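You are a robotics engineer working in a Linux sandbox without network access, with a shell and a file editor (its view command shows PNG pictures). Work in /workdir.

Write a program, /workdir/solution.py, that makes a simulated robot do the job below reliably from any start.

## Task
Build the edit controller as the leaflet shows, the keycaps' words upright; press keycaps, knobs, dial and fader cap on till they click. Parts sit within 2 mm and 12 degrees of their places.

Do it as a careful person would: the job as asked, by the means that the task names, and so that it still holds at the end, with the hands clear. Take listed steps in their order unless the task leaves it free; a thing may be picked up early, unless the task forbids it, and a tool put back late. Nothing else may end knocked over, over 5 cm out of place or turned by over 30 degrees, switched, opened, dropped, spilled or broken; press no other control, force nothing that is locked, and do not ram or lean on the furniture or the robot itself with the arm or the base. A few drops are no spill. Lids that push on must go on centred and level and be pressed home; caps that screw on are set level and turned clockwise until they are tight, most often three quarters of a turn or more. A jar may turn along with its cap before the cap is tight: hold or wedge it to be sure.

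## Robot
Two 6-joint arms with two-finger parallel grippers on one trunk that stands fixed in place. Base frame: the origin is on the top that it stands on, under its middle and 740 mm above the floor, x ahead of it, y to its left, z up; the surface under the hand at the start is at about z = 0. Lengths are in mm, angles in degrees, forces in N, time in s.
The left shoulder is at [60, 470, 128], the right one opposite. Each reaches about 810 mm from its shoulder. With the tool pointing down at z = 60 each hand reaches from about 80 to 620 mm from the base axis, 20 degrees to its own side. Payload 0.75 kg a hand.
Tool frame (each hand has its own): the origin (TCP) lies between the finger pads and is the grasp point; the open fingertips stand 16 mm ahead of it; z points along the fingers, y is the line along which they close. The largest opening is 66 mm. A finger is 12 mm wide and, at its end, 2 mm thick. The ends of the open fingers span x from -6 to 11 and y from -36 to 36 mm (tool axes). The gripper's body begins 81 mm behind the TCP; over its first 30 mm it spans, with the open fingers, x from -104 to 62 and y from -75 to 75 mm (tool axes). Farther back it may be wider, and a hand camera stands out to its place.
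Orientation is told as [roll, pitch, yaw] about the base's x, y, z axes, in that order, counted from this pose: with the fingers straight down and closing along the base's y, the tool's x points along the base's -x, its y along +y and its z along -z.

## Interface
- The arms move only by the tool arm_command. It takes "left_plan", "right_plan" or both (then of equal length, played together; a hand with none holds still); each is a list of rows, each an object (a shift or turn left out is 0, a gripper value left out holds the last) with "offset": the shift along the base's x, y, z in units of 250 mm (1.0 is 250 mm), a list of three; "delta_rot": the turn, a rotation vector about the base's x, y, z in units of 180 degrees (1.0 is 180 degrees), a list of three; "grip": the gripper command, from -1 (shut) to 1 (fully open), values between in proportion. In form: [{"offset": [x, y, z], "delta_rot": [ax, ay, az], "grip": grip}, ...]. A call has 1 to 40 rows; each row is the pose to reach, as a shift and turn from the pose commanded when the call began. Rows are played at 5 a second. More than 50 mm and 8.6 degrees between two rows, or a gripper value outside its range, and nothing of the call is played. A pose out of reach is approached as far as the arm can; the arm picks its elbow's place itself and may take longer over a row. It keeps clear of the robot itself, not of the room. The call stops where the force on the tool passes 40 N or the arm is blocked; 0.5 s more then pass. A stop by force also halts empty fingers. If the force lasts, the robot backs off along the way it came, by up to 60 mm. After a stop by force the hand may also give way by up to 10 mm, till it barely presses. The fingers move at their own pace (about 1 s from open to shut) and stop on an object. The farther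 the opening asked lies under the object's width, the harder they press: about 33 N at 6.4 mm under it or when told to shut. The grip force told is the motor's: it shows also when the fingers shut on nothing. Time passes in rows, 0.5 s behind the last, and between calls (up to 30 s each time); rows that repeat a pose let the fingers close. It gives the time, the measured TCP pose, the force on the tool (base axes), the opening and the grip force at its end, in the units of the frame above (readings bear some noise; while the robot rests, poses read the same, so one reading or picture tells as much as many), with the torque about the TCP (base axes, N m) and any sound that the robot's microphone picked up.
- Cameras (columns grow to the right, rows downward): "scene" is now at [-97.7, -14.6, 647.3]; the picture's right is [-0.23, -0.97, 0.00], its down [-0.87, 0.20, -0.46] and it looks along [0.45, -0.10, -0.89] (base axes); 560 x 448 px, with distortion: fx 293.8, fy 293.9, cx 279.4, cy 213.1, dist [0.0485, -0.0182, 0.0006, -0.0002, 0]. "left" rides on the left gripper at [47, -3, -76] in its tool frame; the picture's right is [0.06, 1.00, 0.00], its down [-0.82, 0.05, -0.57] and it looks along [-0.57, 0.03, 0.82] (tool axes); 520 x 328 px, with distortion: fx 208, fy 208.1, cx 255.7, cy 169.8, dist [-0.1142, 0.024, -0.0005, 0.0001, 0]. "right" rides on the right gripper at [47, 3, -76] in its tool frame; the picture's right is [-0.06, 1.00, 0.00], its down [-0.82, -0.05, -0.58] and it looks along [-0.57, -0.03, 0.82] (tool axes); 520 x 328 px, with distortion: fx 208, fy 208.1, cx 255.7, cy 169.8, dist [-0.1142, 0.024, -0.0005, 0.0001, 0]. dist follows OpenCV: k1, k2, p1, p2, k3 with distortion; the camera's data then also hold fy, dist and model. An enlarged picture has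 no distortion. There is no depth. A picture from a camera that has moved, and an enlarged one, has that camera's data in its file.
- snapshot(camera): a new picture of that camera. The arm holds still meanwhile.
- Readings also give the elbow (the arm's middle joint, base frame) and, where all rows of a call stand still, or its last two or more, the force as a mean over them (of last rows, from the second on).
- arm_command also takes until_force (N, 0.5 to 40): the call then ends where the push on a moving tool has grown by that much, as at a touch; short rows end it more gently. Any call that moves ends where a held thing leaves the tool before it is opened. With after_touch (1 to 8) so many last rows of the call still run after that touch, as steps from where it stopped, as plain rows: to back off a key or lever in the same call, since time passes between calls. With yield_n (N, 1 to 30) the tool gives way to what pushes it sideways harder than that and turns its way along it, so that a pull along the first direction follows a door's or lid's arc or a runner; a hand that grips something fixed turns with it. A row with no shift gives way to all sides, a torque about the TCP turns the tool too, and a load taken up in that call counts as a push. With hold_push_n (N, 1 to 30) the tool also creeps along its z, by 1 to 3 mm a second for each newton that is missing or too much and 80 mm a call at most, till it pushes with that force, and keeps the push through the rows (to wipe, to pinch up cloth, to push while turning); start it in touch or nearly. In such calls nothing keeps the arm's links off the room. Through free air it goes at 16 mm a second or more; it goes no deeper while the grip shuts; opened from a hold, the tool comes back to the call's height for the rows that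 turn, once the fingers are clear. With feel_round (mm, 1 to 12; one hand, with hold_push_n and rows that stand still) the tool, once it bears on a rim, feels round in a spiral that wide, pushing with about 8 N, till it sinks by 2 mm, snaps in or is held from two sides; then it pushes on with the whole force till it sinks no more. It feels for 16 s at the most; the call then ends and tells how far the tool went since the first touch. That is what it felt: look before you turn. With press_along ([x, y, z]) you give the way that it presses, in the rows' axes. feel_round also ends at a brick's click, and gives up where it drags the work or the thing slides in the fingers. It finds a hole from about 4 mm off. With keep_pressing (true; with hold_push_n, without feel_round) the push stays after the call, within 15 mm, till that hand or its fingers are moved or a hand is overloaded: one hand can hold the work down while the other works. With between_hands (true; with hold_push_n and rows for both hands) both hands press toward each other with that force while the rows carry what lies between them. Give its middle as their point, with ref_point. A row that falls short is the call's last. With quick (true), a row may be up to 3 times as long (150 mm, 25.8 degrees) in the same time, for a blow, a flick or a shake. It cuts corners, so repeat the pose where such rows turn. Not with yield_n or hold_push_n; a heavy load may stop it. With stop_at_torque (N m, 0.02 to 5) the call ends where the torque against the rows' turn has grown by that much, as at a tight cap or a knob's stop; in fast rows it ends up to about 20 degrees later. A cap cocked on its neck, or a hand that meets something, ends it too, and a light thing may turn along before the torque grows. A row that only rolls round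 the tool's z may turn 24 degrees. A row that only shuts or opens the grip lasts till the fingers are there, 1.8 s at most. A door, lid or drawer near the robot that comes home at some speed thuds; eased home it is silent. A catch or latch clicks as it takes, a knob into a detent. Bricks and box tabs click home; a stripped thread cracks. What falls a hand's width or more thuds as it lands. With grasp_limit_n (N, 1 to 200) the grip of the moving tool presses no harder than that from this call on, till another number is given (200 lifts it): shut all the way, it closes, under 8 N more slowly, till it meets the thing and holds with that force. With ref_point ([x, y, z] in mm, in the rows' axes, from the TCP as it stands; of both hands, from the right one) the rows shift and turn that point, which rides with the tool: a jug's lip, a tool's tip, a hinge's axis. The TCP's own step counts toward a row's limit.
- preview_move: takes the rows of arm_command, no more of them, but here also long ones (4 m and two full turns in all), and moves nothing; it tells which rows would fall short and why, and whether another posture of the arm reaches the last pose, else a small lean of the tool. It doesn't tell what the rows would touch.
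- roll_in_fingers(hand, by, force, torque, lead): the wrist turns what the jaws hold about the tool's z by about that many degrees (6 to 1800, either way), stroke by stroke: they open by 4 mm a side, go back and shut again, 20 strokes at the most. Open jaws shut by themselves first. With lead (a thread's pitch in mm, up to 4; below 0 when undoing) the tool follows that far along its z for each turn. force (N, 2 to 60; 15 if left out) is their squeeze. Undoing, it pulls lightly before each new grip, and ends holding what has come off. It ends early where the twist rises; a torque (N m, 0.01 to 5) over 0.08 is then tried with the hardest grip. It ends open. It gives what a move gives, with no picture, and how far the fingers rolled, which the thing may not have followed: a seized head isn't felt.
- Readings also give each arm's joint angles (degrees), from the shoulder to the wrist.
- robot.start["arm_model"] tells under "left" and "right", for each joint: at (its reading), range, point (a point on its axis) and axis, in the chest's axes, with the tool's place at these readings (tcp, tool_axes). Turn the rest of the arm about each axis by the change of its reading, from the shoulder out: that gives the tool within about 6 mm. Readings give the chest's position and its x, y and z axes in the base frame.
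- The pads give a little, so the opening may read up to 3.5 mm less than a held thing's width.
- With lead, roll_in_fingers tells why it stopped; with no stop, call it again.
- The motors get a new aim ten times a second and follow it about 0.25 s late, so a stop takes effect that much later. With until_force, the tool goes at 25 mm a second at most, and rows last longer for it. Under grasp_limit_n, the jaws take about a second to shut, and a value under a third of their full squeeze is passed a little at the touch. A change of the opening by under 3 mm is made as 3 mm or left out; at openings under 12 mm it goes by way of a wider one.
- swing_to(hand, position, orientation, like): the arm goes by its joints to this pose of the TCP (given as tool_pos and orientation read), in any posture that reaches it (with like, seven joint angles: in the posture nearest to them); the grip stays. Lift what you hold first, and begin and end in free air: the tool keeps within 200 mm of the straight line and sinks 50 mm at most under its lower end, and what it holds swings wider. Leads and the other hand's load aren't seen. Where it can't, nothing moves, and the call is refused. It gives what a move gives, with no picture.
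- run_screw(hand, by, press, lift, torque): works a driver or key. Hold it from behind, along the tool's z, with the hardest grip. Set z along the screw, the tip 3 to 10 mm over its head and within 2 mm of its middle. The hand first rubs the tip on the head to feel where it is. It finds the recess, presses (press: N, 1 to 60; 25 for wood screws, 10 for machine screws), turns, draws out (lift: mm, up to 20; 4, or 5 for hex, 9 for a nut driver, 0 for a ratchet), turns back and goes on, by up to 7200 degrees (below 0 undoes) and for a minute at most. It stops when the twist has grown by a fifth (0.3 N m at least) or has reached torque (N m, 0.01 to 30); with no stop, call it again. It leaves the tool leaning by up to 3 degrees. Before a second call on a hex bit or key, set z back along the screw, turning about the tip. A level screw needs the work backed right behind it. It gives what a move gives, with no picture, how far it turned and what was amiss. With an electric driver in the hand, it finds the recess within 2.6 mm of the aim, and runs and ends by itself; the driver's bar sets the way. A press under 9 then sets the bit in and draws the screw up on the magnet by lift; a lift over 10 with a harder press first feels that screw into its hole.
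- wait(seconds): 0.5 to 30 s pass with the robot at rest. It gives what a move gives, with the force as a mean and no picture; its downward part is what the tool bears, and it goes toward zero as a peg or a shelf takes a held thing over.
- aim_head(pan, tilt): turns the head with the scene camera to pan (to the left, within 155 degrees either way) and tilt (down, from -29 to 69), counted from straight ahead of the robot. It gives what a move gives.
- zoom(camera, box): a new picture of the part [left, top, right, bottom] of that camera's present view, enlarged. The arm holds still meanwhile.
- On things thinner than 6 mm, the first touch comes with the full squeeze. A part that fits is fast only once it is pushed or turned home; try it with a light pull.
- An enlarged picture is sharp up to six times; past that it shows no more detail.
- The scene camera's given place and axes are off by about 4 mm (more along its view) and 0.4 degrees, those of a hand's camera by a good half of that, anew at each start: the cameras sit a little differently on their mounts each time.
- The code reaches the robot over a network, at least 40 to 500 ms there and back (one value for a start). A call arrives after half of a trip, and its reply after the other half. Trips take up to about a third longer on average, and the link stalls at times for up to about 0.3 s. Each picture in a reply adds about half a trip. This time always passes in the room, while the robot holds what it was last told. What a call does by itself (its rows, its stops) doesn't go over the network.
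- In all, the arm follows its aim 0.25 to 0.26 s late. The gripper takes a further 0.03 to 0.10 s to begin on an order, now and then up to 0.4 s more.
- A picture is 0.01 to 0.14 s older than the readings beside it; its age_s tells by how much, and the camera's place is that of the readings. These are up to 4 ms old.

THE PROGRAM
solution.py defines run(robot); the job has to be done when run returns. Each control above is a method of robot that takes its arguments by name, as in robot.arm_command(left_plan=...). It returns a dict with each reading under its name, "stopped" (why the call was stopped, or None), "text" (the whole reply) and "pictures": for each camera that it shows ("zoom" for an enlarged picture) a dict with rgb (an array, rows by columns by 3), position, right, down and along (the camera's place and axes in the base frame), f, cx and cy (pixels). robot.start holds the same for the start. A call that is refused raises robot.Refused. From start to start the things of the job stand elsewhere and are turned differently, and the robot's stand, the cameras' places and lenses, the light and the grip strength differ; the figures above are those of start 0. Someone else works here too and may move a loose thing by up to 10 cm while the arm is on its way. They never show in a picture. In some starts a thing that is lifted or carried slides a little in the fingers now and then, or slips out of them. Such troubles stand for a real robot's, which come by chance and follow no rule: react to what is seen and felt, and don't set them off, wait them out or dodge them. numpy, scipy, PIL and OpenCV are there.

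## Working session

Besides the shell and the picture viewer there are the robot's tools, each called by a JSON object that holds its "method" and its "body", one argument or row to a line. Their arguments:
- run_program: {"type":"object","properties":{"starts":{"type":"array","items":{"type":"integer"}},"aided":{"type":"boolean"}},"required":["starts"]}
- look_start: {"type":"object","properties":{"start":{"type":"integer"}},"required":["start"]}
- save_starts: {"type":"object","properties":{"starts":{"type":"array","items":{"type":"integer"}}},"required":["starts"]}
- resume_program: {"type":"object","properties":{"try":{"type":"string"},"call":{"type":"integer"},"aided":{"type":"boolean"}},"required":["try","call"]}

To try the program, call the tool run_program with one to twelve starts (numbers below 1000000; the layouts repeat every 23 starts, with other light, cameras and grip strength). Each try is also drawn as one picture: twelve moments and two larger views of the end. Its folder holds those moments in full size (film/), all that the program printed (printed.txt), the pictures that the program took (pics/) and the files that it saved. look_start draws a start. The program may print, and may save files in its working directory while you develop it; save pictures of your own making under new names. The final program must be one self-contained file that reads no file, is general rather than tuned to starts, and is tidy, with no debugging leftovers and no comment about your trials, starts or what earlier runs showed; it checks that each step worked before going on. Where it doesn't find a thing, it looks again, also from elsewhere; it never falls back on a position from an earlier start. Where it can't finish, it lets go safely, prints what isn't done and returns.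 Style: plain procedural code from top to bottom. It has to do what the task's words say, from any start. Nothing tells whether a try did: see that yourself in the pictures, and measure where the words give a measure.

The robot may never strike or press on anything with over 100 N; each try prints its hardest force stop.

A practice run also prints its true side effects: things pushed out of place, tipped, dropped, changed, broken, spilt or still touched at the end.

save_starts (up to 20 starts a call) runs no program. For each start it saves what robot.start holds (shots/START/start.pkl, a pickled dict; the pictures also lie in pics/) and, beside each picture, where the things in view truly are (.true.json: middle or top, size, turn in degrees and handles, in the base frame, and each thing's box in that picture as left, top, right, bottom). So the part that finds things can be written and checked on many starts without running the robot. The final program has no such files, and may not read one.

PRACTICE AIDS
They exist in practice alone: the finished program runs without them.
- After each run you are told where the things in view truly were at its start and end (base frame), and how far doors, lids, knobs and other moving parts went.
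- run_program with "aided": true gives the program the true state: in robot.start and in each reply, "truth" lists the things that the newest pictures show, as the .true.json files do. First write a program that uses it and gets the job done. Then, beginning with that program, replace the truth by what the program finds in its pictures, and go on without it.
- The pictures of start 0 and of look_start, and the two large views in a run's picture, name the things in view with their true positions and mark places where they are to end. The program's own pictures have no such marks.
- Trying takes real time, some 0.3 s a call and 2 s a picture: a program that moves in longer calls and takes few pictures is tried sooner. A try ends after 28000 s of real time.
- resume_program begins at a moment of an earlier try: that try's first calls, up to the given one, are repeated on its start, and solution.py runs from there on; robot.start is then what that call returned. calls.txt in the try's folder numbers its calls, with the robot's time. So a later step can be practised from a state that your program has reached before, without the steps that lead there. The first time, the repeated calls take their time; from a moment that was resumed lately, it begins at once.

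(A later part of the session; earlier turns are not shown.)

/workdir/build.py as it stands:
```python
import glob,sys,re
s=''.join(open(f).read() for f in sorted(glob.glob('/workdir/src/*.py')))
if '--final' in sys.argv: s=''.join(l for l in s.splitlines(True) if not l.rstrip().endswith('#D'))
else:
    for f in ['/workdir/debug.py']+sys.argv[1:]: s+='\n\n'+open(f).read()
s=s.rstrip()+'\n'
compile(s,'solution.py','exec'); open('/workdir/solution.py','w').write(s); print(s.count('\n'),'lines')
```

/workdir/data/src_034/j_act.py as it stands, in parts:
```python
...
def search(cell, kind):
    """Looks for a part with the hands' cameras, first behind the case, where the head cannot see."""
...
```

```bash
cd /workdir; cat > t_press2.py <<'EOF'
import glob,re,numpy as np
def nums(s): return [float(x) for x in re.findall(r'-?\d+\.\d*',s)]
P=[];seqs=[]
for f in sorted(glob.glob('data/r2[6-9]/*/log.txt')+glob.glob('data/r3[014]/*/log.txt')):
    cur=[];kind=None;seq=None
    for l in open(f).read().split('\n'):
        if ' after ' in l: kind=re.search(r'after ([a-zA-Z ]+) ',l).group(1).split()[-1]; seq=None; cur=[]
        if re.match(r'\d+ \d+s press ',l):
            v=nums(l.split(' press ')[1]); cur.append(v[:6])
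            if 'snap' in l or 'click' in l:
                if seq is None: seq=[];seqs.append((f[5:-8],kind,seq))
                seq.append((1,cur)); cur=[]
        if 'PRESS AGAIN' in l and cur:
            if seq is None: seq=[];seqs.append((f[5:-8],kind,seq))
            seq.append((0,cur)); cur=[]
print(np.bincount([len(s[2]) for s in seqs]))
al=[(ok,np.hypot(*c[0][:2]),np.hypot(*c[-1][:2]),c[-1][5],s[1]) for s in seqs for ok,c in s[2]]
for lo,hi in ((0,1),(1,2),(2,3),(3,4),(4,20)):
    x=[a for a in al if lo<=a[1]<hi]; y=[a for a in x if not a[0] and a[3]>30]
    print('first',lo,len(x),'ok',np.mean([a[0] for a in x]).round(2),'hard fails',len(y),'force at click',np.median([a[3] for a in x if a[0]]))
for s in seqs:
    if len(s[2])>2 or any(not ok and c[-1][5]>30 for ok,c in s[2]): print(s[0],s[1],' | '.join(f'{c[0][:2]}>{c[-1][:2]} {c[-1][5]:.0f}N' for ok,c in s[2]))
EOF
python3 t_press2.py
```

```text
[  0 781  44   0   1]
first 0 236 ok 0.99 hard fails 2 force at click 20.1
first 1 389 ok 0.99 hard fails 1 force at click 20.6
first 2 172 ok 0.94 hard fails 5 force at click 20.05
first 3 48 ok 0.75 hard fails 5 force at click 20.5
first 4 28 ok 0.25 hard fails 0 force at click 11.8
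r26/101 keycap [-1.3, -2.1]>[-4.9, -5.2] 34N | [0.7, 1.1]>[-2.7, -2.3] 22N
r26/101 keycap [-2.2, -2.3]>[-10.3, 2.8] 39N | [3.1, -4.1]>[-0.2, -3.4] 25N
r26/110 keycap [0.8, 0.5]>[1.6, -2.5] 34N | [-1.5, 3.4]>[-0.6, 0.4] 20N
r26/110 knob [1.0, -1.4]>[1.9, -2.1] 33N | [-1.8, 0.6]>[-0.9, 1.2] 26N
r31/2042 knob [0.0, -2.0]>[0.9, -2.5] 35N | [-0.4, 1.3]>[-0.1, 1.2] 28N
r31/2044 knob [0.8, 0.1]>[2.9, 0.3] 34N | [-1.3, -0.5]>[-1.7, -0.3] 29N
r31/2044 knob [3.2, -0.4]>[3.5, -0.5] 36N | [-0.4, -0.1]>[0.1, -2.8] 27N
r31/2061 knob [-1.9, -1.6]>[-1.8, -1.1] 34N | [-0.5, -0.8]>[-0.7, -0.2] 29N
r34/2084 keycap [0.6, -2.6]>[0.8, -1.4] 34N | [-0.0, -1.9]>[0.6, -0.2] 26N
r34/2084 knob [0.4, -3.2]>[1.0, -2.6] 36N | [-0.6, -1.8]>[-0.8, -1.3] 14N
r34/2107 keycap [0.6, -2.6]>[1.3, 0.6] 35N | [-0.3, -3.2]>[-0.1, -0.8] 38N | [-0.7, -3.2]>[-0.3, -1.1] 39N | [2.1, 1.3]>[1.7, 2.4] 24N
```

```bash
cd /workdir; python3 build.py --final; cp solution.py data/solution_final.py; grep -nE "note\(|heard\(|CALLS|arm\.reply|watched|#D|open\(|pickle|import " solution.py; awk 'NF==0{n++; if(n>2) print "blank run at", NR; next}{n=0}' solution.py; awk 'length>165{print FILENAME": "FNR" "length}' solution.py | head; python3 -m pyflakes solution.py 2>&1 | head; grep -n "#" solution.py | cut -c1-170; sed -n 1,20p solution.py
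```

```text
1656 lines
6:import itertools
8:import cv2
9:import numpy as np
10:from scipy.optimize import least_squares
11:from scipy.spatial import ConvexHull
12:from scipy.spatial.transform import Rotation
python3.13: No module named pyflakes
27:# ---------------------------------------------------------------- poses
97:# ---------------------------------------------------------------- shapes
98:# A shape is a list of convex pieces, each of one material. A flat piece is a mark that shows from one side only.
147:# ---------------------------------------------------------------- the controller and its parts
149:# Hue range and least vividness of the coloured materials.
212:# ---------------------------------------------------------------- fitting shapes to pictures
425:# ---------------------------------------------------------------- the arms
426:# Joints: waist, shoulder, elbow, forearm roll, wrist pitch, tool roll.
432:# How the joints lag: by their weight, by their friction, outward and sideways on the way down (mm), and under a torque (N m a degree).
438:# What is unknown about an arm: its joints' zeros, its camera's mount, and its base in the scene camera's frame.
661:# ---------------------------------------------------------------- calibrating an arm on the case
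714:# ---------------------------------------------------------------- the view from the head
810:# ---------------------------------------------------------------- finding the parts
1020:# ---------------------------------------------------------------- telling top from bottom, and reading the words
1070:# ---------------------------------------------------------------- planning how to take a part
1074:# The outline of a finger at several depths: z, least and greatest x, and thickness.
1080:# The points of the hand that come nearest to the arm's own foot.
1253:# ---------------------------------------------------------------- looking at a part from the hand
1319:# ---------------------------------------------------------------- taking and setting down
1392:# ---------------------------------------------------------------- putting a part on the case
1570:# ---------------------------------------------------------------- the job
"""Builds the edit controller: switches, keycaps, fader cap, knobs, shuttle ring and jog dial, in the leaflet's order.

Lengths are in mm and angles in degrees. A pose is a 4 x 4 matrix. A part's frame has its origin in the middle of its
underside and z up; the case's frame has its origin in the middle of its top, x to the right and y to the back.
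"""
import itertools

import cv2
import numpy as np
from scipy.optimize import least_squares
from scipy.spatial import ConvexHull
from scipy.spatial.transform import Rotation

cv2.setNumThreads(1)
norm = np.linalg.norm
inv = np.linalg.inv
UP = np.array([0.0, 0.0, 1.0])


class Record:
```

```bash
cd /workdir; python3 - <<'EOF'
import ast,collections
src=open('solution.py').read(); t=ast.parse(src)
names=collections.Counter(n.id for n in ast.walk(t) if isinstance(n,ast.Name) and isinstance(n.ctx,ast.Load))
print('unused functions:',[f.name for f in t.body if isinstance(f,ast.FunctionDef) and not names[f.name] and f.name!='run'])
print('unused globals:',[x.id for a in t.body if isinstance(a,ast.Assign) for g in a.targets for x in ast.walk(g) if isinstance(x,ast.Name) and not names[x.id]])
for f in t.body:
    if isinstance(f,ast.FunctionDef):
        st={n.id for n in ast.walk(f) if isinstance(n,ast.Name) and isinstance(n.ctx,ast.Store)}|{a.arg for a in f.args.args}
        ld={n.id for n in ast.walk(f) if isinstance(n,ast.Name) and isinstance(n.ctx,ast.Load)}
        u=st-ld-{'_'}
        if u: print(f.name,u)
import builtins
defined={f.name for f in t.body if isinstance(f,(ast.FunctionDef,ast.ClassDef))}|{n.id for n in ast.walk(t) if isinstance(n,ast.Name) and isinstance(n.ctx,ast.Store)}|{a.arg for n in ast.walk(t) if isinstance(n,ast.arguments) for a in n.args+([n.kwarg] if n.kwarg else [])+([n.vararg] if n.vararg else [])}|{(a.asname or a.name).split('.')[0] for n in ast.walk(t) if isinstance(n,(ast.Import,ast.ImportFrom)) for a in n.names}|{f.name for f in ast.walk(t) if isinstance(f,ast.FunctionDef)}
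print('undefined:',[n for n in names if n not in defined and not hasattr(builtins,n)])
EOF
sed -n '/^def redo_switch/,/^def spiral/p' solution.py
```

```text
unused functions: []
unused globals: []
undefined: []
def redo_switch(cell, step):
    """Counts the switch under a keycap as a loose part again, so that it is lifted out and set in anew."""
    switch = STEPS[KEYS.index(step.kind)]
    cell.done.remove(switch)
    cell.parts.append(Record(kind=SWITCHES, pose=cell.case @ switch.seat, known=True, looks=[], seen_close=True, socket=switch.seat))


def set_on(cell, arm, step, target):
    """Sets the held part on what it goes on, and tells whether it went on.

    The aim is corrected by each miss, and later spirals out; most of the correction is kept for the arm's next part.
    A keycap that bears higher than the stem's top, or keeps failing, shows that its switch has cocked in the socket.
    """
    kind, axes = step.kind, (cell.case @ target)[:2, :2]
    offset, tries, high = axes.T @ arm.correction, 0, 0
    for _ in range(14):
        above = target @ shift(0, 0, step.depth + 16)
        if not (travel(cell, arm, cell.case @ above @ inv(arm.hold)) and holding(arm) and measure_hold(arm)):
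            return False
        case = measure_case(cell, arm, kind, tool_pose(arm) @ arm.hold)
        if case is None:
            return False
        cell.case, tool = case, case @ target @ inv(arm.hold)
        if strain(arm, tool) + crowding(surroundings(cell), tool, min(arm.width + 8, 66)) > 70:
            return False
        if norm(untwist(inv(case @ above) @ tool_pose(arm) @ arm.hold) / (10, 10, 16, 6, 6, 6)) > 1:
            continue
        if not lower(arm, case @ target @ shift(*offset, step.depth) @ inv(arm.hold), case[:3, 2], min(step.depth, 5.5)):
            return False
        miss = slide_on(cell, arm, step, target)
        if miss[2] < step.depth - 3 and norm(miss[:2]) < 3:
            arm.correction = np.clip(0.4 * arm.correction + 0.6 * axes @ offset, -2.5, 2.5)
            return holding(arm)
        tries, high = tries + 1, high + int(miss[2] > step.depth + 1.6)
        if kind.word and (high == 2 or tries == 8):
            redo_switch(cell, step)
            return False
        offset -= (miss[:2] - spiral(tries - 1)) * (1 if tries == 1 else 0.6) + spiral(tries - 1) - spiral(tries)
        offset *= min(1, 6 / norm(offset))
    return False


def spiral(tries):
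```

{"method": "run_program", "body": {
  "starts": [3016,3022,3024,3025,3026,3028,3029,3030,3032,3033,3034,3035]
}}

```text
start 3016: the program ran to its end; ended at 1042 s after 618 calls; force stops 0; side effects: none; picture: runs/035_start3016/film.png
truly, at the start (base frame, mm): controller case middle [232.0, -69.0, 37.0], turned 97.0 degrees; key switch middle [265.0, 240.0, 28.0], turned 152.0 degrees; key switch middle [290.0, 109.0, 28.0], turned 0.0 degrees; key switch middle [148.0, 126.0, 9.0], turned 78.0 degrees; key switch middle [344.0, 212.0, 28.0], turned 80.0 degrees; key switch middle [191.0, 208.0, 28.0], turned -73.0 degrees; key switch middle [264.0, 148.0, 28.0], turned 140.0 degrees; shuttle ring middle [350.0, -250.0, 21.0], turned -90.0 degrees; keycap middle [273.0, -295.0, 22.0], turned -99.0 degrees; keycap middle [170.0, -270.0, 12.0], turned -152.0 degrees; keycap middle [259.0, -359.0, 22.0], turned 106.0 degrees; keycap middle [215.0, -355.0, 22.0], turned -104.0 degrees; keycap middle [273.0, -235.0, 22.0], turned -82.0 degrees; keycap middle [198.0, -308.0, 22.0], turned -159.0 degrees; jog dial middle [342.0, -340.0, 25.0], turned -90.0 degrees; encoder knob middle [329.0, 114.0, 24.0], turned 178.0 degrees
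truly, at the end (base frame, mm): controller case middle [232.0, -69.0, 37.0], turned 97.0 degrees; key switch middle [213.0, -136.0, 47.0], turned -173.0 degrees; key switch middle [265.0, -130.0, 47.0], turned 97.0 degrees; key switch middle [269.0, -166.0, 47.0], turned -83.0 degrees; key switch middle [217.0, -172.0, 47.0], turned 97.0 degrees; key switch middle [209.0, -100.0, 47.0], turned -83.0 degrees; shuttle ring middle [244.0, 17.0, 48.0], turned -52.0 degrees; keycap middle [217.0, -172.0, 61.0], turned 97.0 degrees; keycap middle [213.0, -136.0, 61.0], turned 96.0 degrees; keycap middle [209.0, -100.0, 61.0], turned 96.0 degrees; keycap middle [269.0, -166.0, 61.0], turned 97.0 degrees; keycap middle [265.0, -130.0, 61.0], turned 97.0 degrees; keycap middle [260.0, -94.0, 61.0], turned 97.0 degrees; jog dial middle [244.0, 18.0, 58.0], turned -55.0 degrees; encoder knob middle [180.0, -11.0, 53.0], turned 154.0 degrees; encoder knob middle [175.0, 33.0, 53.0], turned 144.0 degrees
All parts are mounted.

start 3022: the program ran to its end; ended at 826 s after 524 calls; force stops 0; side effects: none; picture: runs/035_start3022/film.png
truly, at the start (base frame, mm): controller case middle [228.0, -61.0, 37.0], turned 46.0 degrees; key switch middle [215.0, 135.0, 28.0], turned -83.0 degrees; key switch middle [212.0, 174.0, 28.0], turned 52.0 degrees; key switch middle [237.0, 232.0, 28.0], turned -165.0 degrees; key switch middle [149.0, 223.0, 9.0], turned -101.0 degrees; key switch middle [252.0, 124.0, 28.0], turned 84.0 degrees; key switch middle [273.0, 255.0, 28.0], turned -80.0 degrees; shuttle ring middle [350.0, -250.0, 21.0], turned -90.0 degrees; keycap middle [273.0, -295.0, 22.0], turned -99.0 degrees; keycap middle [215.0, -235.0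, 22.0], turned -78.0 degrees; keycap middle [296.0, -348.0, 22.0], turned -3.0 degrees; keycap middle [226.0, -351.0, 22.0], turned -55.0 degrees; keycap middle [273.0, -235.0, 22.0], turned -82.0 degrees; keycap middle [215.0, -295.0, 22.0], turned -94.0 degrees; jog dial middle [350.0, -369.0, 25.0], turned 111.0 degrees; encoder knob middle [310.0, 126.0, 24.0], turned 15.0 degrees
truly, at the end (base frame, mm): controller case middle [227.0, -62.0, 37.0], turned 46.0 degrees; key switch middle [202.0, -126.0, 47.0], turned -44.0 degrees; key switch middle [140.0, -116.0, 47.0], turned 46.0 degrees; key switch middle [190.0, -64.0, 47.0], turned -134.0 degrees; key switch middle [227.0, -100.0, 47.0], turned -44.0 degrees; key switch middle [177.0, -152.0, 47.0], turned 46.0 degrees; key switch middle [165.0, -90.0, 47.0], turned 46.0 degrees; shuttle ring middle [301.0, -16.0, 48.0], turned -66.0 degrees; keycap middle [140.0, -116.0, 61.0], turned 46.0 degrees; keycap middle [165.0, -90.0, 61.0], turned 46.0 degrees; keycap middle [190.0, -64.0, 61.0], turned 46.0 degrees; keycap middle [177.0, -152.0, 61.0], turned 46.0 degrees; keycap middle [202.0, -126.0, 61.0], turned 46.0 degrees; keycap middle [227.0, -100.0, 61.0], turned 46.0 degrees; jog dial middle [302.0, -16.0, 58.0], turned 127.0 degrees; encoder knob middle [270.0, 46.0, 53.0], turned 0.0 degrees
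All parts are mounted.

start 3024: the program ran to its end; ended at 981 s after 540 calls; force stops 0; side effects: none; picture: runs/035_start3024/film.png
truly, at the start (base frame, mm): controller case middle [225.0, 0.0, 37.0], turned -90.0 degrees; key switch middle [259.0, 230.0, 28.0], turned 171.0 degrees; key switch middle [180.0, 224.0, 28.0], turned 9.0 degrees; key switch middle [228.0, 290.0, 28.0], turned -122.0 degrees; key switch middle [123.0, 70.0, 13.0], turned 70.0 degrees; key switch middle [178.0, 262.0, 28.0], turned -107.0 degrees; key switch middle [97.0, 278.0, 9.0], turned 29.0 degrees; shuttle ring middle [300.0, -200.0, 21.0], turned -90.0 degrees; keycap middle [215.0, -261.0, 22.0], turned 168.0 degrees; keycap middle [165.0, -185.0, 22.0], turned -78.0 degrees; keycap middle [223.0, -305.0, 22.0], turned -85.0 degrees; keycap middle [144.0, -312.0, 22.0], turned 71.0 degrees; keycap middle [223.0, -185.0, 22.0], turned -82.0 degrees; keycap middle [165.0, -245.0, 22.0], turned -94.0 degrees; jog dial middle [292.0, -290.0, 25.0], turned -90.0 degrees; encoder knob middle [294.0, 174.0, 24.0], turned -63.0 degrees
truly, at the end (base frame, mm): controller case middle [225.0, 0.0, 37.0], turned -90.0 degrees; key switch middle [251.0, 28.0, 47.0], turned 90.0 degrees; shuttle ring middle [203.0, -85.0, 48.0], turned -88.0 degrees; keycap middle [251.0, 100.0, 61.0], turned -90.0 degrees; keycap middle [251.0, 64.0, 61.0], turned -91.0 degrees; keycap middle [251.0, 28.0, 61.0], turned -90.0 degrees; keycap middle [199.0, 100.0, 61.0], turned -90.0 degrees; keycap middle [199.0, 64.0, 61.0], turned -90.0 degrees; keycap middle [199.0, 28.0, 61.0], turned -90.0 degrees; jog dial middle [203.0, -85.0, 58.0], turned -59.0 degrees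; encoder knob middle [269.0, -108.0, 53.0], turned -5.0 degrees; encoder knob middle [269.0, -64.0, 53.0], turned -87.0 degrees; fader cap middle [233.0, -18.0, 52.0], turned -90.0 degrees; edit controller leaflet middle [468.0, -365.0, 133.0], turned -87.0 degrees
All parts are mounted.

start 3025: the program ran to its end; ended at 861 s after 554 calls; force stops 0; side effects: none; picture: runs/035_start3025/film.png
truly, at the start (base frame, mm): controller case middle [275.0, -50.0, 37.0], turned -90.0 degrees; key switch middle [155.0, 174.0, 9.0], turned 179.0 degrees; key switch middle [215.0, 195.0, 28.0], turned -102.0 degrees; key switch middle [226.0, 268.0, 28.0], turned -70.0 degrees; key switch middle [226.0, 156.0, 28.0], turned -117.0 degrees; key switch middle [293.0, 184.0, 28.0], turned 74.0 degrees; key switch middle [158.0, -46.0, 9.0], turned -102.0 degrees; shuttle ring middle [334.0, -260.0, 21.0], turned 179.0 degrees; keycap middle [294.0, -319.0, 22.0], turned 28.0 degrees; keycap middle [226.0, -215.0, 22.0], turned 7.0 degrees; keycap middle [293.0, -367.0, 22.0], turned -58.0 degrees; keycap middle [194.0, -338.0, 22.0], turned -165.0 degrees; keycap middle [273.0, -235.0, 22.0], turned -82.0 degrees; keycap middle [215.0, -295.0, 22.0], turned -94.0 degrees; jog dial middle [342.0, -340.0, 25.0], turned -90.0 degrees; encoder knob middle [270.0, 143.0, 24.0], turned -118.0 degrees
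truly, at the end (base frame, mm): controller case middle [275.0, -50.0, 37.0], turned -90.0 degrees; key switch middle [249.0, 50.0, 47.0], turned -180.0 degrees; key switch middle [301.0, 14.0, 47.0], turned -90.0 degrees; key switch middle [301.0, -22.0, 47.0], turned -90.0 degrees; key switch middle [301.0, 50.0, 47.0], turned 0.0 degrees; shuttle ring middle [253.0, -136.0, 48.0], turned -172.0 degrees; keycap middle [301.0, 50.0, 61.0], turned -90.0 degrees; keycap middle [301.0, 14.0, 61.0], turned -90.0 degrees; keycap middle [301.0, -22.0, 61.0], turned -90.0 degrees; keycap middle [249.0, 50.0, 61.0], turned -90.0 degrees; keycap middle [249.0, 14.0, 61.0], turned -90.0 degrees; keycap middle [249.0, -22.0, 61.0], turned -90.0 degrees; jog dial middle [253.0, -135.0, 58.0], turned -91.0 degrees; encoder knob middle [319.0, -114.0, 53.0], turned -146.0 degrees; encoder knob middle [319.0, -158.0, 53.0], turned 118.0 degrees; fader cap middle [283.0, -68.0, 52.0], turned -91.0 degrees
All parts are mounted.

start 3026: the program ran to its end; ended at 1017 s after 547 calls; force stops 0; side effects: none; picture: runs/035_start3026/film.png
truly, at the start (base frame, mm): controller case middle [275.0, -50.0, 37.0], turned -90.0 degrees; key switch middle [338.0, 270.0, 28.0], turned 9.0 degrees; key switch middle [218.0, 242.0, 28.0], turned 6.0 degrees; key switch middle [275.0, 194.0, 28.0], turned 146.0 degrees; key switch middle [163.0, 108.0, 9.0], turned 41.0 degrees; key switch middle [300.0, 119.0, 28.0], turned 164.0 degrees; key switch middle [273.0, 255.0, 28.0], turned -80.0 degrees; shuttle ring middle [350.0, -250.0, 21.0], turned -90.0 degrees; keycap middle [273.0, -295.0, 22.0], turned -99.0 degrees; keycap middle [230.0, -272.0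, 22.0], turned 83.0 degrees; keycap middle [194.0, -221.0, 22.0], turned -70.0 degrees; keycap middle [231.0, -369.0, 22.0], turned -28.0 degrees; keycap middle [344.0, -314.0, 22.0], turned 159.0 degrees; keycap middle [228.0, -318.0, 22.0], turned 174.0 degrees; jog dial middle [344.0, -368.0, 25.0], turned 10.0 degrees; encoder knob middle [335.0, 135.0, 24.0], turned -90.0 degrees
truly, at the end (base frame, mm): controller case middle [275.0, -50.0, 37.0], turned -90.0 degrees; key switch middle [248.0, 50.0, 47.0], turned 0.0 degrees; key switch middle [248.0, 14.0, 47.0], turned -180.0 degrees; key switch middle [301.0, -22.0, 47.0], turned -180.0 degrees; key switch middle [300.0, 14.0, 47.0], turned -90.0 degrees; shuttle ring middle [253.0, -136.0, 48.0], turned -85.0 degrees; keycap middle [301.0, 50.0, 61.0], turned -90.0 degrees; keycap middle [300.0, 14.0, 61.0], turned -90.0 degrees; keycap middle [301.0, -22.0, 61.0], turned -90.0 degrees; keycap middle [248.0, 50.0, 61.0], turned -90.0 degrees; keycap middle [248.0, 14.0, 61.0], turned -91.0 degrees; keycap middle [248.0, -22.0, 61.0], turned -90.0 degrees; jog dial middle [253.0, -135.0, 58.0], turned 38.0 degrees; encoder knob middle [319.0, -114.0, 53.0], turned -145.0 degrees; encoder knob middle [319.0, -158.0, 53.0], turned -145.0 degrees; fader cap middle [283.0, -68.0, 52.0], turned 90.0 degrees
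All parts are mounted.

start 3028: the program ran to its end; ended at 1016 s after 533 calls; force stops 0; side effects: none; picture: runs/035_start3028/film.png
truly, at the start (base frame, mm): controller case middle [219.0, -65.0, 35.0], turned -150.0 degrees; key switch middle [121.0, 89.0, 9.0], turned -153.0 degrees; key switch middle [147.0, 186.0, 9.0], turned -60.0 degrees; key switch middle [242.0, 261.0, 28.0], turned 55.0 degrees; key switch middle [226.0, 175.0, 28.0], turned 170.0 degrees; key switch middle [234.0, 101.0, 28.0], turned 29.0 degrees; key switch middle [350.0, 91.0, 28.0], turned -102.0 degrees; shuttle ring middle [350.0, -250.0, 21.0], turned -90.0 degrees; keycap middle [273.0, -295.0, 22.0], turned -99.0 degrees; keycap middle [199.0, -218.0, 22.0], turned 108.0 degrees; keycap middle [235.0, -349.0, 22.0], turned 45.0 degrees; keycap middle [174.0, -376.0, 12.0], turned -73.0 degrees; keycap middle [273.0, -235.0, 22.0], turned -82.0 degrees; keycap middle [215.0, -295.0, 22.0], turned -94.0 degrees; jog dial middle [342.0, -340.0, 25.0], turned -90.0 degrees; encoder knob middle [343.0, 254.0, 24.0], turned 104.0 degrees
truly, at the end (base frame, mm): controller case middle [217.0, -66.0, 35.0], turned -150.0 degrees; key switch middle [290.0, 7.0, 48.0], turned 30.0 degrees; key switch middle [254.0, -74.0, 46.0], turned -60.0 degrees; key switch middle [285.0, -56.0, 47.0], turned 30.0 degrees; shuttle ring middle [132.0, -90.0, 43.0], turned -59.0 degrees; keycap middle [316.0, -38.0, 63.0], turned -150.0 degrees; keycap middle [285.0, -56.0, 61.0], turned -150.0 degrees; keycap middle [254.0, -74.0, 60.0], turned -150.0 degrees; keycap middle [289.0, 7.0, 62.0], turned -149.0 degrees; keycap middle [258.0, -11.0, 61.0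], turned -150.0 degrees; keycap middle [227.0, -30.0, 59.0], turned -150.0 degrees; jog dial middle [132.0, -90.0, 53.0], turned -32.0 degrees; encoder knob middle [146.0, -159.0, 48.0], turned 84.0 degrees; encoder knob middle [184.0, -136.0, 49.0], turned 42.0 degrees; fader cap middle [205.0, -82.0, 50.0], turned 31.0 degrees; edit controller leaflet middle [589.0, -367.0, 133.0], turned -98.0 degrees
All parts are mounted.

start 3029: the program ran to its end; ended at 911 s after 519 calls; force stops 0; side effects: none; picture: runs/035_start3029/film.png
truly, at the start (base frame, mm): controller case middle [275.0, -50.0, 37.0], turned -90.0 degrees; key switch middle [249.0, 250.0, 28.0], turned -73.0 degrees; key switch middle [237.0, 194.0, 28.0], turned -55.0 degrees; key switch middle [194.0, 249.0, 28.0], turned 138.0 degrees; key switch middle [271.0, 110.0, 28.0], turned -129.0 degrees; key switch middle [286.0, 253.0, 28.0], turned -101.0 degrees; key switch middle [323.0, 106.0, 28.0], turned 157.0 degrees; shuttle ring middle [350.0, -250.0, 21.0], turned -90.0 degrees; keycap middle [273.0, -295.0, 22.0], turned -99.0 degrees; keycap middle [191.0, -259.0, 22.0], turned 30.0 degrees; keycap middle [279.0, -338.0, 22.0], turned 50.0 degrees; keycap middle [215.0, -355.0, 22.0], turned -104.0 degrees; keycap middle [273.0, -235.0, 22.0], turned -82.0 degrees; keycap middle [194.0, -307.0, 22.0], turned 21.0 degrees; jog dial middle [331.0, -358.0, 25.0], turned 100.0 degrees; encoder knob middle [169.0, 176.0, 10.0], turned 90.0 degrees
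truly, at the end (base frame, mm): controller case middle [275.0, -50.0, 37.0], turned -90.0 degrees; key switch middle [249.0, 50.0, 47.0], turned -90.0 degrees; key switch middle [301.0, 50.0, 47.0], turned -90.0 degrees; key switch middle [249.0, -22.0, 47.0], turned -90.0 degrees; key switch middle [301.0, -22.0, 47.0], turned -90.0 degrees; key switch middle [249.0, 14.0, 47.0], turned -180.0 degrees; shuttle ring middle [252.0, -135.0, 48.0], turned -88.0 degrees; keycap middle [301.0, 50.0, 61.0], turned -90.0 degrees; keycap middle [301.0, 14.0, 61.0], turned -90.0 degrees; keycap middle [301.0, -22.0, 61.0], turned -90.0 degrees; keycap middle [249.0, 50.0, 61.0], turned -90.0 degrees; keycap middle [249.0, 14.0, 61.0], turned -90.0 degrees; keycap middle [249.0, -22.0, 61.0], turned -90.0 degrees; jog dial middle [253.0, -135.0, 58.0], turned 135.0 degrees; encoder knob middle [319.0, -158.0, 53.0], turned 108.0 degrees; encoder knob middle [319.0, -114.0, 53.0], turned -103.0 degrees
All parts are mounted.

start 3030: the program ran to its end; ended at 861 s after 555 calls; force stops 0; side effects: none; picture: runs/035_start3030/film.png
truly, at the start (base frame, mm): controller case middle [244.0, -32.0, 37.0], turned 147.0 degrees; key switch middle [219.0, 158.0, 28.0], turned -109.0 degrees; key switch middle [156.0, 196.0, 9.0], turned 79.0 degrees; key switch middle [216.0, 216.0, 28.0], turned 91.0 degrees; key switch middle [273.0, 135.0, 28.0], turned -75.0 degrees; key switch middle [273.0, 195.0, 28.0], turned -96.0 degrees; key switch middle [234.0, 258.0, 28.0], turned -164.0 degrees; shuttle ring middle [350.0, -250.0, 21.0], turned -90.0 degrees; keycap middle [275.0, -274.0, 22.0], turned 84.0 degrees; keycap middle [196.0, -244.0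, 22.0], turned -110.0 degrees; keycap middle [285.0, -360.0, 22.0], turned -165.0 degrees; keycap middle [241.0, -332.0, 22.0], turned 149.0 degrees; keycap middle [332.0, -190.0, 22.0], turned -55.0 degrees; keycap middle [214.0, -195.0, 22.0], turned -118.0 degrees; jog dial middle [349.0, -312.0, 25.0], turned 87.0 degrees; encoder knob middle [324.0, 129.0, 24.0], turned 85.0 degrees
truly, at the end (base frame, mm): controller case middle [242.0, -33.0, 37.0], turned 146.0 degrees; key switch middle [251.0, -70.0, 47.0], turned -123.0 degrees; key switch middle [281.0, -90.0, 47.0], turned 57.0 degrees; key switch middle [309.0, -47.0, 49.0], turned -124.0 degrees; key switch middle [339.0, -66.0, 50.0], turned 146.0 degrees; key switch middle [311.0, -110.0, 48.0], turned 146.0 degrees; shuttle ring middle [183.0, 32.0, 47.0], turned -63.0 degrees; keycap middle [310.0, -110.0, 62.0], turned 146.0 degrees; keycap middle [280.0, -90.0, 62.0], turned 147.0 degrees; keycap middle [250.0, -70.0, 61.0], turned 146.0 degrees; keycap middle [339.0, -67.0, 64.0], turned 146.0 degrees; keycap middle [309.0, -47.0, 64.0], turned 146.0 degrees; keycap middle [279.0, -27.0, 63.0], turned 146.0 degrees; jog dial middle [183.0, 32.0, 57.0], turned 114.0 degrees; encoder knob middle [127.0, -10.0, 49.0], turned 50.0 degrees; encoder knob middle [164.0, -34.0, 50.0], turned -160.0 degrees
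All parts are mounted.

start 3032: the program ran to its end; ended at 974 s after 594 calls; force stops 0; side effects: none; picture: runs/035_start3032/film.png
truly, at the start (base frame, mm): controller case middle [237.0, -41.0, 37.0], turned 137.0 degrees; key switch middle [153.0, 197.0, 9.0], turned 69.0 degrees; key switch middle [232.0, 122.0, 28.0], turned -141.0 degrees; key switch middle [220.0, 267.0, 28.0], turned 126.0 degrees; key switch middle [272.0, 151.0, 28.0], turned -6.0 degrees; key switch middle [273.0, 195.0, 28.0], turned -96.0 degrees; key switch middle [291.0, 255.0, 28.0], turned 22.0 degrees; shuttle ring middle [350.0, -250.0, 21.0], turned -90.0 degrees; keycap middle [273.0, -295.0, 22.0], turned -99.0 degrees; keycap middle [215.0, -235.0, 22.0], turned -78.0 degrees; keycap middle [273.0, -355.0, 22.0], turned -85.0 degrees; keycap middle [196.0, -355.0, 22.0], turned 63.0 degrees; keycap middle [273.0, -235.0, 22.0], turned -82.0 degrees; keycap middle [215.0, -295.0, 22.0], turned -94.0 degrees; jog dial middle [342.0, -340.0, 25.0], turned -90.0 degrees; encoder knob middle [236.0, 192.0, 24.0], turned 31.0 degrees
truly, at the end (base frame, mm): controller case middle [236.0, -41.0, 37.0], turned 136.0 degrees; key switch middle [300.0, -66.0, 47.0], turned 136.0 degrees; key switch middle [291.0, -129.0, 47.0], turned 46.0 degrees; key switch middle [239.0, -79.0, 47.0], turned -44.0 degrees; key switch middle [326.0, -91.0, 47.0], turned 136.0 degrees; key switch middle [265.0, -104.0, 47.0], turned -44.0 degrees; shuttle ring middle [190.0, 33.0, 48.0], turned -69.0 degrees; keycap middle [291.0, -129.0, 61.0], turned 136.0 degrees; keycap middle [265.0, -104.0, 61.0], turned 136.0 degrees; keycap middle [239.0, -79.0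, 61.0], turned 136.0 degrees; keycap middle [326.0, -91.0, 61.0], turned 136.0 degrees; keycap middle [300.0, -66.0, 61.0], turned 136.0 degrees; keycap middle [275.0, -42.0, 61.0], turned 136.0 degrees; jog dial middle [190.0, 34.0, 58.0], turned -73.0 degrees; encoder knob middle [160.0, -29.0, 53.0], turned 14.0 degrees; encoder knob middle [128.0, 2.0, 53.0], turned -136.0 degrees
All parts are mounted.

start 3033: the program ran to its end; ended at 937 s after 621 calls; force stops 0; side effects: none; picture: runs/035_start3033/film.png
truly, at the start (base frame, mm): controller case middle [228.0, -56.0, 37.0], turned 138.0 degrees; key switch middle [245.0, 115.0, 28.0], turned 18.0 degrees; key switch middle [262.0, 243.0, 28.0], turned -23.0 degrees; key switch middle [212.0, 104.0, 28.0], turned 87.0 degrees; key switch middle [141.0, 147.0, 9.0], turned -116.0 degrees; key switch middle [235.0, 170.0, 28.0], turned -76.0 degrees; key switch middle [274.0, 153.0, 28.0], turned -71.0 degrees; shuttle ring middle [350.0, -250.0, 21.0], turned -90.0 degrees; keycap middle [273.0, -295.0, 22.0], turned -99.0 degrees; keycap middle [195.0, -231.0, 22.0], turned 48.0 degrees; keycap middle [273.0, -355.0, 22.0], turned -85.0 degrees; keycap middle [197.0, -351.0, 22.0], turned 72.0 degrees; keycap middle [290.0, -227.0, 22.0], turned 120.0 degrees; keycap middle [215.0, -295.0, 22.0], turned -94.0 degrees; jog dial middle [346.0, -361.0, 25.0], turned 174.0 degrees; encoder knob middle [321.0, 158.0, 24.0], turned -28.0 degrees
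truly, at the end (base frame, mm): controller case middle [225.0, -57.0, 37.0], turned 138.0 degrees; key switch middle [281.0, -144.0, 49.0], turned 138.0 degrees; key switch middle [255.0, -120.0, 48.0], turned 138.0 degrees; key switch middle [316.0, -106.0, 51.0], turned -132.0 degrees; key switch middle [289.0, -82.0, 50.0], turned 138.0 degrees; shuttle ring middle [176.0, 15.0, 47.0], turned -76.0 degrees; keycap middle [280.0, -145.0, 63.0], turned 138.0 degrees; keycap middle [254.0, -120.0, 62.0], turned 138.0 degrees; keycap middle [227.0, -96.0, 61.0], turned 138.0 degrees; keycap middle [315.0, -106.0, 65.0], turned 138.0 degrees; keycap middle [289.0, -82.0, 64.0], turned 138.0 degrees; keycap middle [262.0, -58.0, 63.0], turned 138.0 degrees; jog dial middle [176.0, 16.0, 57.0], turned -167.0 degrees; encoder knob middle [115.0, -18.0, 47.0], turned -35.0 degrees; encoder knob middle [148.0, -47.0, 49.0], turned 47.0 degrees; fader cap middle [206.0, -52.0, 51.0], turned -43.0 degrees
All parts are mounted.

start 3034: the program ran to its end; ended at 758 s after 514 calls; force stops 0; side effects: none; picture: runs/035_start3034/film.png
truly, at the start (base frame, mm): controller case middle [266.0, 19.0, 35.0], turned -179.0 degrees; key switch middle [175.0, 239.0, 13.0], turned 163.0 degrees; key switch middle [212.0, 170.0, 28.0], turned 95.0 degrees; key switch middle [215.0, 255.0, 28.0], turned -86.0 degrees; key switch middle [273.0, 135.0, 28.0], turned -75.0 degrees; key switch middle [341.0, 158.0, 28.0], turned -104.0 degrees; key switch middle [286.0, 173.0, 28.0], turned 161.0 degrees; shuttle ring middle [350.0, -250.0, 21.0], turned -90.0 degrees; keycap middle [242.0, -299.0, 22.0], turned 20.0 degrees; keycap middle [172.0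, -221.0, 12.0], turned -2.0 degrees; keycap middle [340.0, -134.0, 22.0], turned -87.0 degrees; keycap middle [165.0, -157.0, 12.0], turned -78.0 degrees; keycap middle [246.0, -81.0, 22.0], turned -58.0 degrees; keycap middle [267.0, -209.0, 22.0], turned 147.0 degrees; jog dial middle [338.0, -358.0, 25.0], turned -13.0 degrees; encoder knob middle [316.0, -177.0, 24.0], turned 82.0 degrees
truly, at the end (base frame, mm): controller case middle [264.0, 21.0, 35.0], turned -179.0 degrees; key switch middle [364.0, -4.0, 47.0], turned 1.0 degrees; key switch middle [328.0, -4.0, 46.0], turned -89.0 degrees; key switch middle [327.0, 48.0, 46.0], turned -89.0 degrees; key switch middle [292.0, -5.0, 46.0], turned 91.0 degrees; shuttle ring middle [178.0, 40.0, 45.0], turned -58.0 degrees; keycap middle [363.0, -4.0, 61.0], turned -179.0 degrees; keycap middle [327.0, -4.0, 60.0], turned -179.0 degrees; keycap middle [291.0, -5.0, 60.0], turned -179.0 degrees; keycap middle [362.0, 49.0, 61.0], turned -179.0 degrees; keycap middle [327.0, 48.0, 60.0], turned -179.0 degrees; keycap middle [291.0, 47.0, 60.0], turned -179.0 degrees; jog dial middle [178.0, 41.0, 55.0], turned 43.0 degrees; encoder knob middle [200.0, -24.0, 50.0], turned 111.0 degrees; encoder knob middle [156.0, -25.0, 49.0], turned -117.0 degrees; fader cap middle [246.0, 12.0, 50.0], turned -179.0 degrees
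All parts are mounted.

start 3035: the program ran to its end; ended at 974 s after 619 calls; force stops 0; side effects: none; picture: runs/035_start3035/film.png
truly, at the start (base frame, mm): controller case middle [275.0, -50.0, 37.0], turned -90.0 degrees; key switch middle [170.0, -93.0, 9.0], turned 47.0 degrees; key switch middle [236.0, 134.0, 28.0], turned 147.0 degrees; key switch middle [290.0, 269.0, 28.0], turned 111.0 degrees; key switch middle [151.0, 150.0, 9.0], turned 113.0 degrees; key switch middle [298.0, 176.0, 28.0], turned -112.0 degrees; key switch middle [268.0, 233.0, 28.0], turned -153.0 degrees; shuttle ring middle [350.0, -250.0, 21.0], turned -90.0 degrees; keycap middle [273.0, -295.0, 22.0], turned -99.0 degrees; keycap middle [171.0, -201.0, 12.0], turned -19.0 degrees; keycap middle [273.0, -355.0, 22.0], turned -85.0 degrees; keycap middle [229.0, -341.0, 22.0], turned 87.0 degrees; keycap middle [289.0, -210.0, 22.0], turned -41.0 degrees; keycap middle [162.0, -294.0, 7.0], turned 10.0 degrees; jog dial middle [342.0, -340.0, 25.0], turned -90.0 degrees; encoder knob middle [335.0, 135.0, 24.0], turned -90.0 degrees
truly, at the end (base frame, mm): controller case middle [275.0, -50.0, 37.0], turned -90.0 degrees; key switch middle [249.0, 50.0, 47.0], turned 90.0 degrees; key switch middle [301.0, 14.0, 47.0], turned 180.0 degrees; key switch middle [301.0, 50.0, 47.0], turned -180.0 degrees; shuttle ring middle [253.0, -136.0, 48.0], turned -89.0 degrees; keycap middle [301.0, 50.0, 61.0], turned -90.0 degrees; keycap middle [301.0, 14.0, 61.0], turned -90.0 degrees; keycap middle [301.0, -22.0, 61.0], turned -90.0 degrees; keycap middle [249.0, 50.0, 61.0], turned -90.0 degrees; keycap middle [249.0, 14.0, 61.0], turned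 -90.0 degrees; keycap middle [249.0, -22.0, 61.0], turned -90.0 degrees; jog dial middle [253.0, -135.0, 58.0], turned -59.0 degrees; encoder knob middle [319.0, -158.0, 53.0], turned -151.0 degrees; encoder knob middle [319.0, -114.0, 53.0], turned -168.0 degrees; fader cap middle [283.0, -68.0, 52.0], turned -90.0 degrees; edit controller leaflet middle [557.0, -383.0, 133.0], turned -79.0 degrees
All parts are mounted.
```

```bash
cd /workdir; cmp solution.py data/solution_final.py && cmp solution.py runs/035_start3016/solution.py && echo "solution.py is the file that ran"; mkdir -p data/r35; S="3016 3022 3024 3025 3026 3028 3029 3030 3032 3033 3034 3035"; for s in $S; do [ -d data/r35/$s ] || cp -r runs/035_start$s data/r35/$s; done; ls data/r35/3016 data/r35/3016/film; for s in $S; do echo "$s: $(cat data/r35/$s/printed.txt | tr '\n' '|') snapshots $(grep -c snapshot data/r35/$s/calls.txt) swings $(grep -c swing_to data/r35/$s/calls.txt)"; done; awk '{print $4,$5,$6,$7}' data/r35/*/calls.txt | sort | uniq -c | sort -rn | head; python3 -c "
from PIL import Image; import glob
print(Image.open('data/r35/3016/film.png').size,[ (f.split('/')[-1],Image.open(f).size) for f in sorted(glob.glob('data/r35/3016/film/*.png'))][-3:])"
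```

```text
solution.py is the file that ran
data/r35/3016:
calls.txt
film
film.png
pics
printed.txt
solution.py

data/r35/3016/film:
00_0s.png
01_40s.png
02_66s.png
03_133s.png
04_192s.png
05_243s.png
06_346s.png
07_428s.png
08_595s.png
09_823s.png
10_913s.png
11_1042s.png
3016: All parts are mounted.| snapshots 3 swings 2
3022: All parts are mounted.| snapshots 2 swings 2
3024: All parts are mounted.| snapshots 2 swings 2
3025: All parts are mounted.| snapshots 2 swings 2
3026: All parts are mounted.| snapshots 2 swings 2
3028: All parts are mounted.| snapshots 2 swings 2
3029: All parts are mounted.| snapshots 2 swings 2
3030: All parts are mounted.| snapshots 2 swings 2
3032: All parts are mounted.| snapshots 2 swings 2
3033: All parts are mounted.| snapshots 2 swings 2
3034: All parts are mounted.| snapshots 3 swings 2
3035: All parts are mounted.| snapshots 3 swings 2
   4545 arm_command   
   2130 zoom   
     27 snapshot   
     24 swing_to   
     12 aim_head   
(1280, 1000) [('09_823s.png', (640, 400)), ('10_913s.png', (640, 400)), ('11_1042s.png', (640, 400))]
```

View /workdir/runs/035_start3022/film.png

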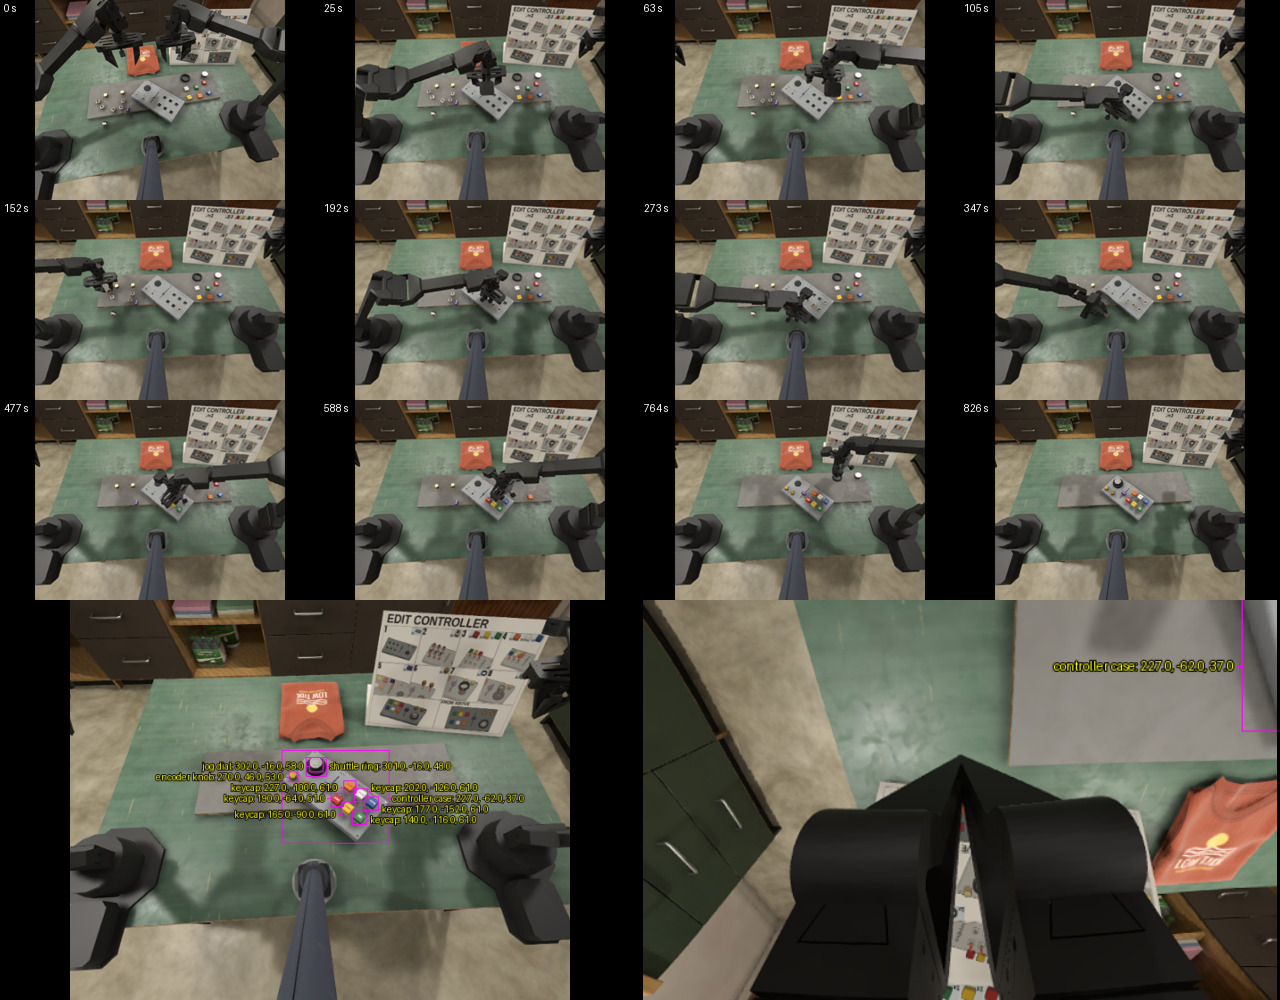

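```bash
cd /workdir && cmp solution.py data/solution_final.py && echo same; ls data/r35 data/r35/3016 data/r35/3016/film; cat raw.py; for s in 3016 3034 3035; do echo == $s; grep -n -i snapshot data/r35/$s/calls.txt; done
```

```text
same
data/r35:
3016
3022
3024
3025
3026
3028
3029
3030
3032
3033
3034
3035

data/r35/3016:
calls.txt
film
film.png
pics
printed.txt
solution.py

data/r35/3016/film:
00_0s.png
01_40s.png
02_66s.png
03_133s.png
04_192s.png
05_243s.png
06_346s.png
07_428s.png
08_595s.png
09_823s.png
10_913s.png
11_1042s.png
# raw.py RUN START call,call.. [cols] -> m.png : the raw pictures of these calls
import sys,glob,os,cv2,numpy as np
run,s=sys.argv[1:3]; d=f'/workdir/data/r{run}/{s}/pics/'; cols=int(sys.argv[4]) if len(sys.argv)>4 else 3
cs=[int(l.split()[0]) for l in open(d+'../calls.txt') if l.split()[-1] in('zoom','snapshot')]
fs=sorted(glob.glob(d+'*.png'),key=lambda f:int(os.path.basename(f).split('_')[0]))[3:]
ims=[]
for c in map(int,sys.argv[3].split(',')):
    im=cv2.resize(cv2.imread(fs[cs.index(c)]),(520,328)); cv2.putText(im,str(c),(5,20),0,0.7,(0,255,255),2); ims.append(im)
while len(ims)%cols: ims.append(ims[0]*0)
cv2.imwrite('m.png',np.vstack([np.hstack(ims[i:i+cols]) for i in range(0,len(ims),cols)]))
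== 3016
8:8 9.6 s snapshot
53:53 73.0 s snapshot
180:180 294.7 s snapshot
== 3034
8:8 9.1 s snapshot
55:55 69.4 s snapshot
179:179 228.2 s snapshot
== 3035
8:8 8.8 s snapshot
53:53 68.8 s snapshot
221:221 342.4 s snapshot
```

```bash
cd /workdir && ls runs | tail -20; ls runs/035_start3016; ls runs/035_start3016/pics | tail -5; ls runs/035_start3016/pics | wc -l; tail -30 data/r35/3016/calls.txt | cut -c1-220
```

```text
034_start2076
034_start2077
034_start2078
034_start2080
034_start2084
034_start2088
034_start2107
034_start2111
035_start3016
035_start3022
035_start3024
035_start3025
035_start3026
035_start3028
035_start3029
035_start3030
035_start3032
035_start3033
035_start3034
035_start3035
calls.txt
film
film.png
pics
printed.txt
solution.py
652_zoom.png
657_zoom.json
657_zoom.png
658_zoom.json
658_zoom.png
404
589 998.1 s arm_command
590 998.2 s zoom
591 1000.5 s arm_command
592 1001.9 s arm_command
593 1003.4 s arm_command
594 1006.7 s arm_command
595 1006.8 s zoom
596 1007.3 s zoom
597 1011.9 s arm_command
598 1012.0 s zoom
599 1013.5 s arm_command
600 1013.6 s zoom
601 1014.1 s zoom
602 1018.5 s arm_command
603 1018.6 s zoom
604 1020.3 s arm_command
605 1021.5 s arm_command
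606 1023.2 s arm_command
607 1024.9 s arm_command
608 1025.0 s zoom
609 1025.7 s zoom
610 1026.8 s arm_command
611 1030.7 s arm_command
612 1031.9 s arm_command
613 1033.2 s arm_command
614 1034.5 s arm_command
615 1035.7 s arm_command
616 1037.2 s arm_command
617 1039.3 s arm_command
618 1042.3 s arm_command
```

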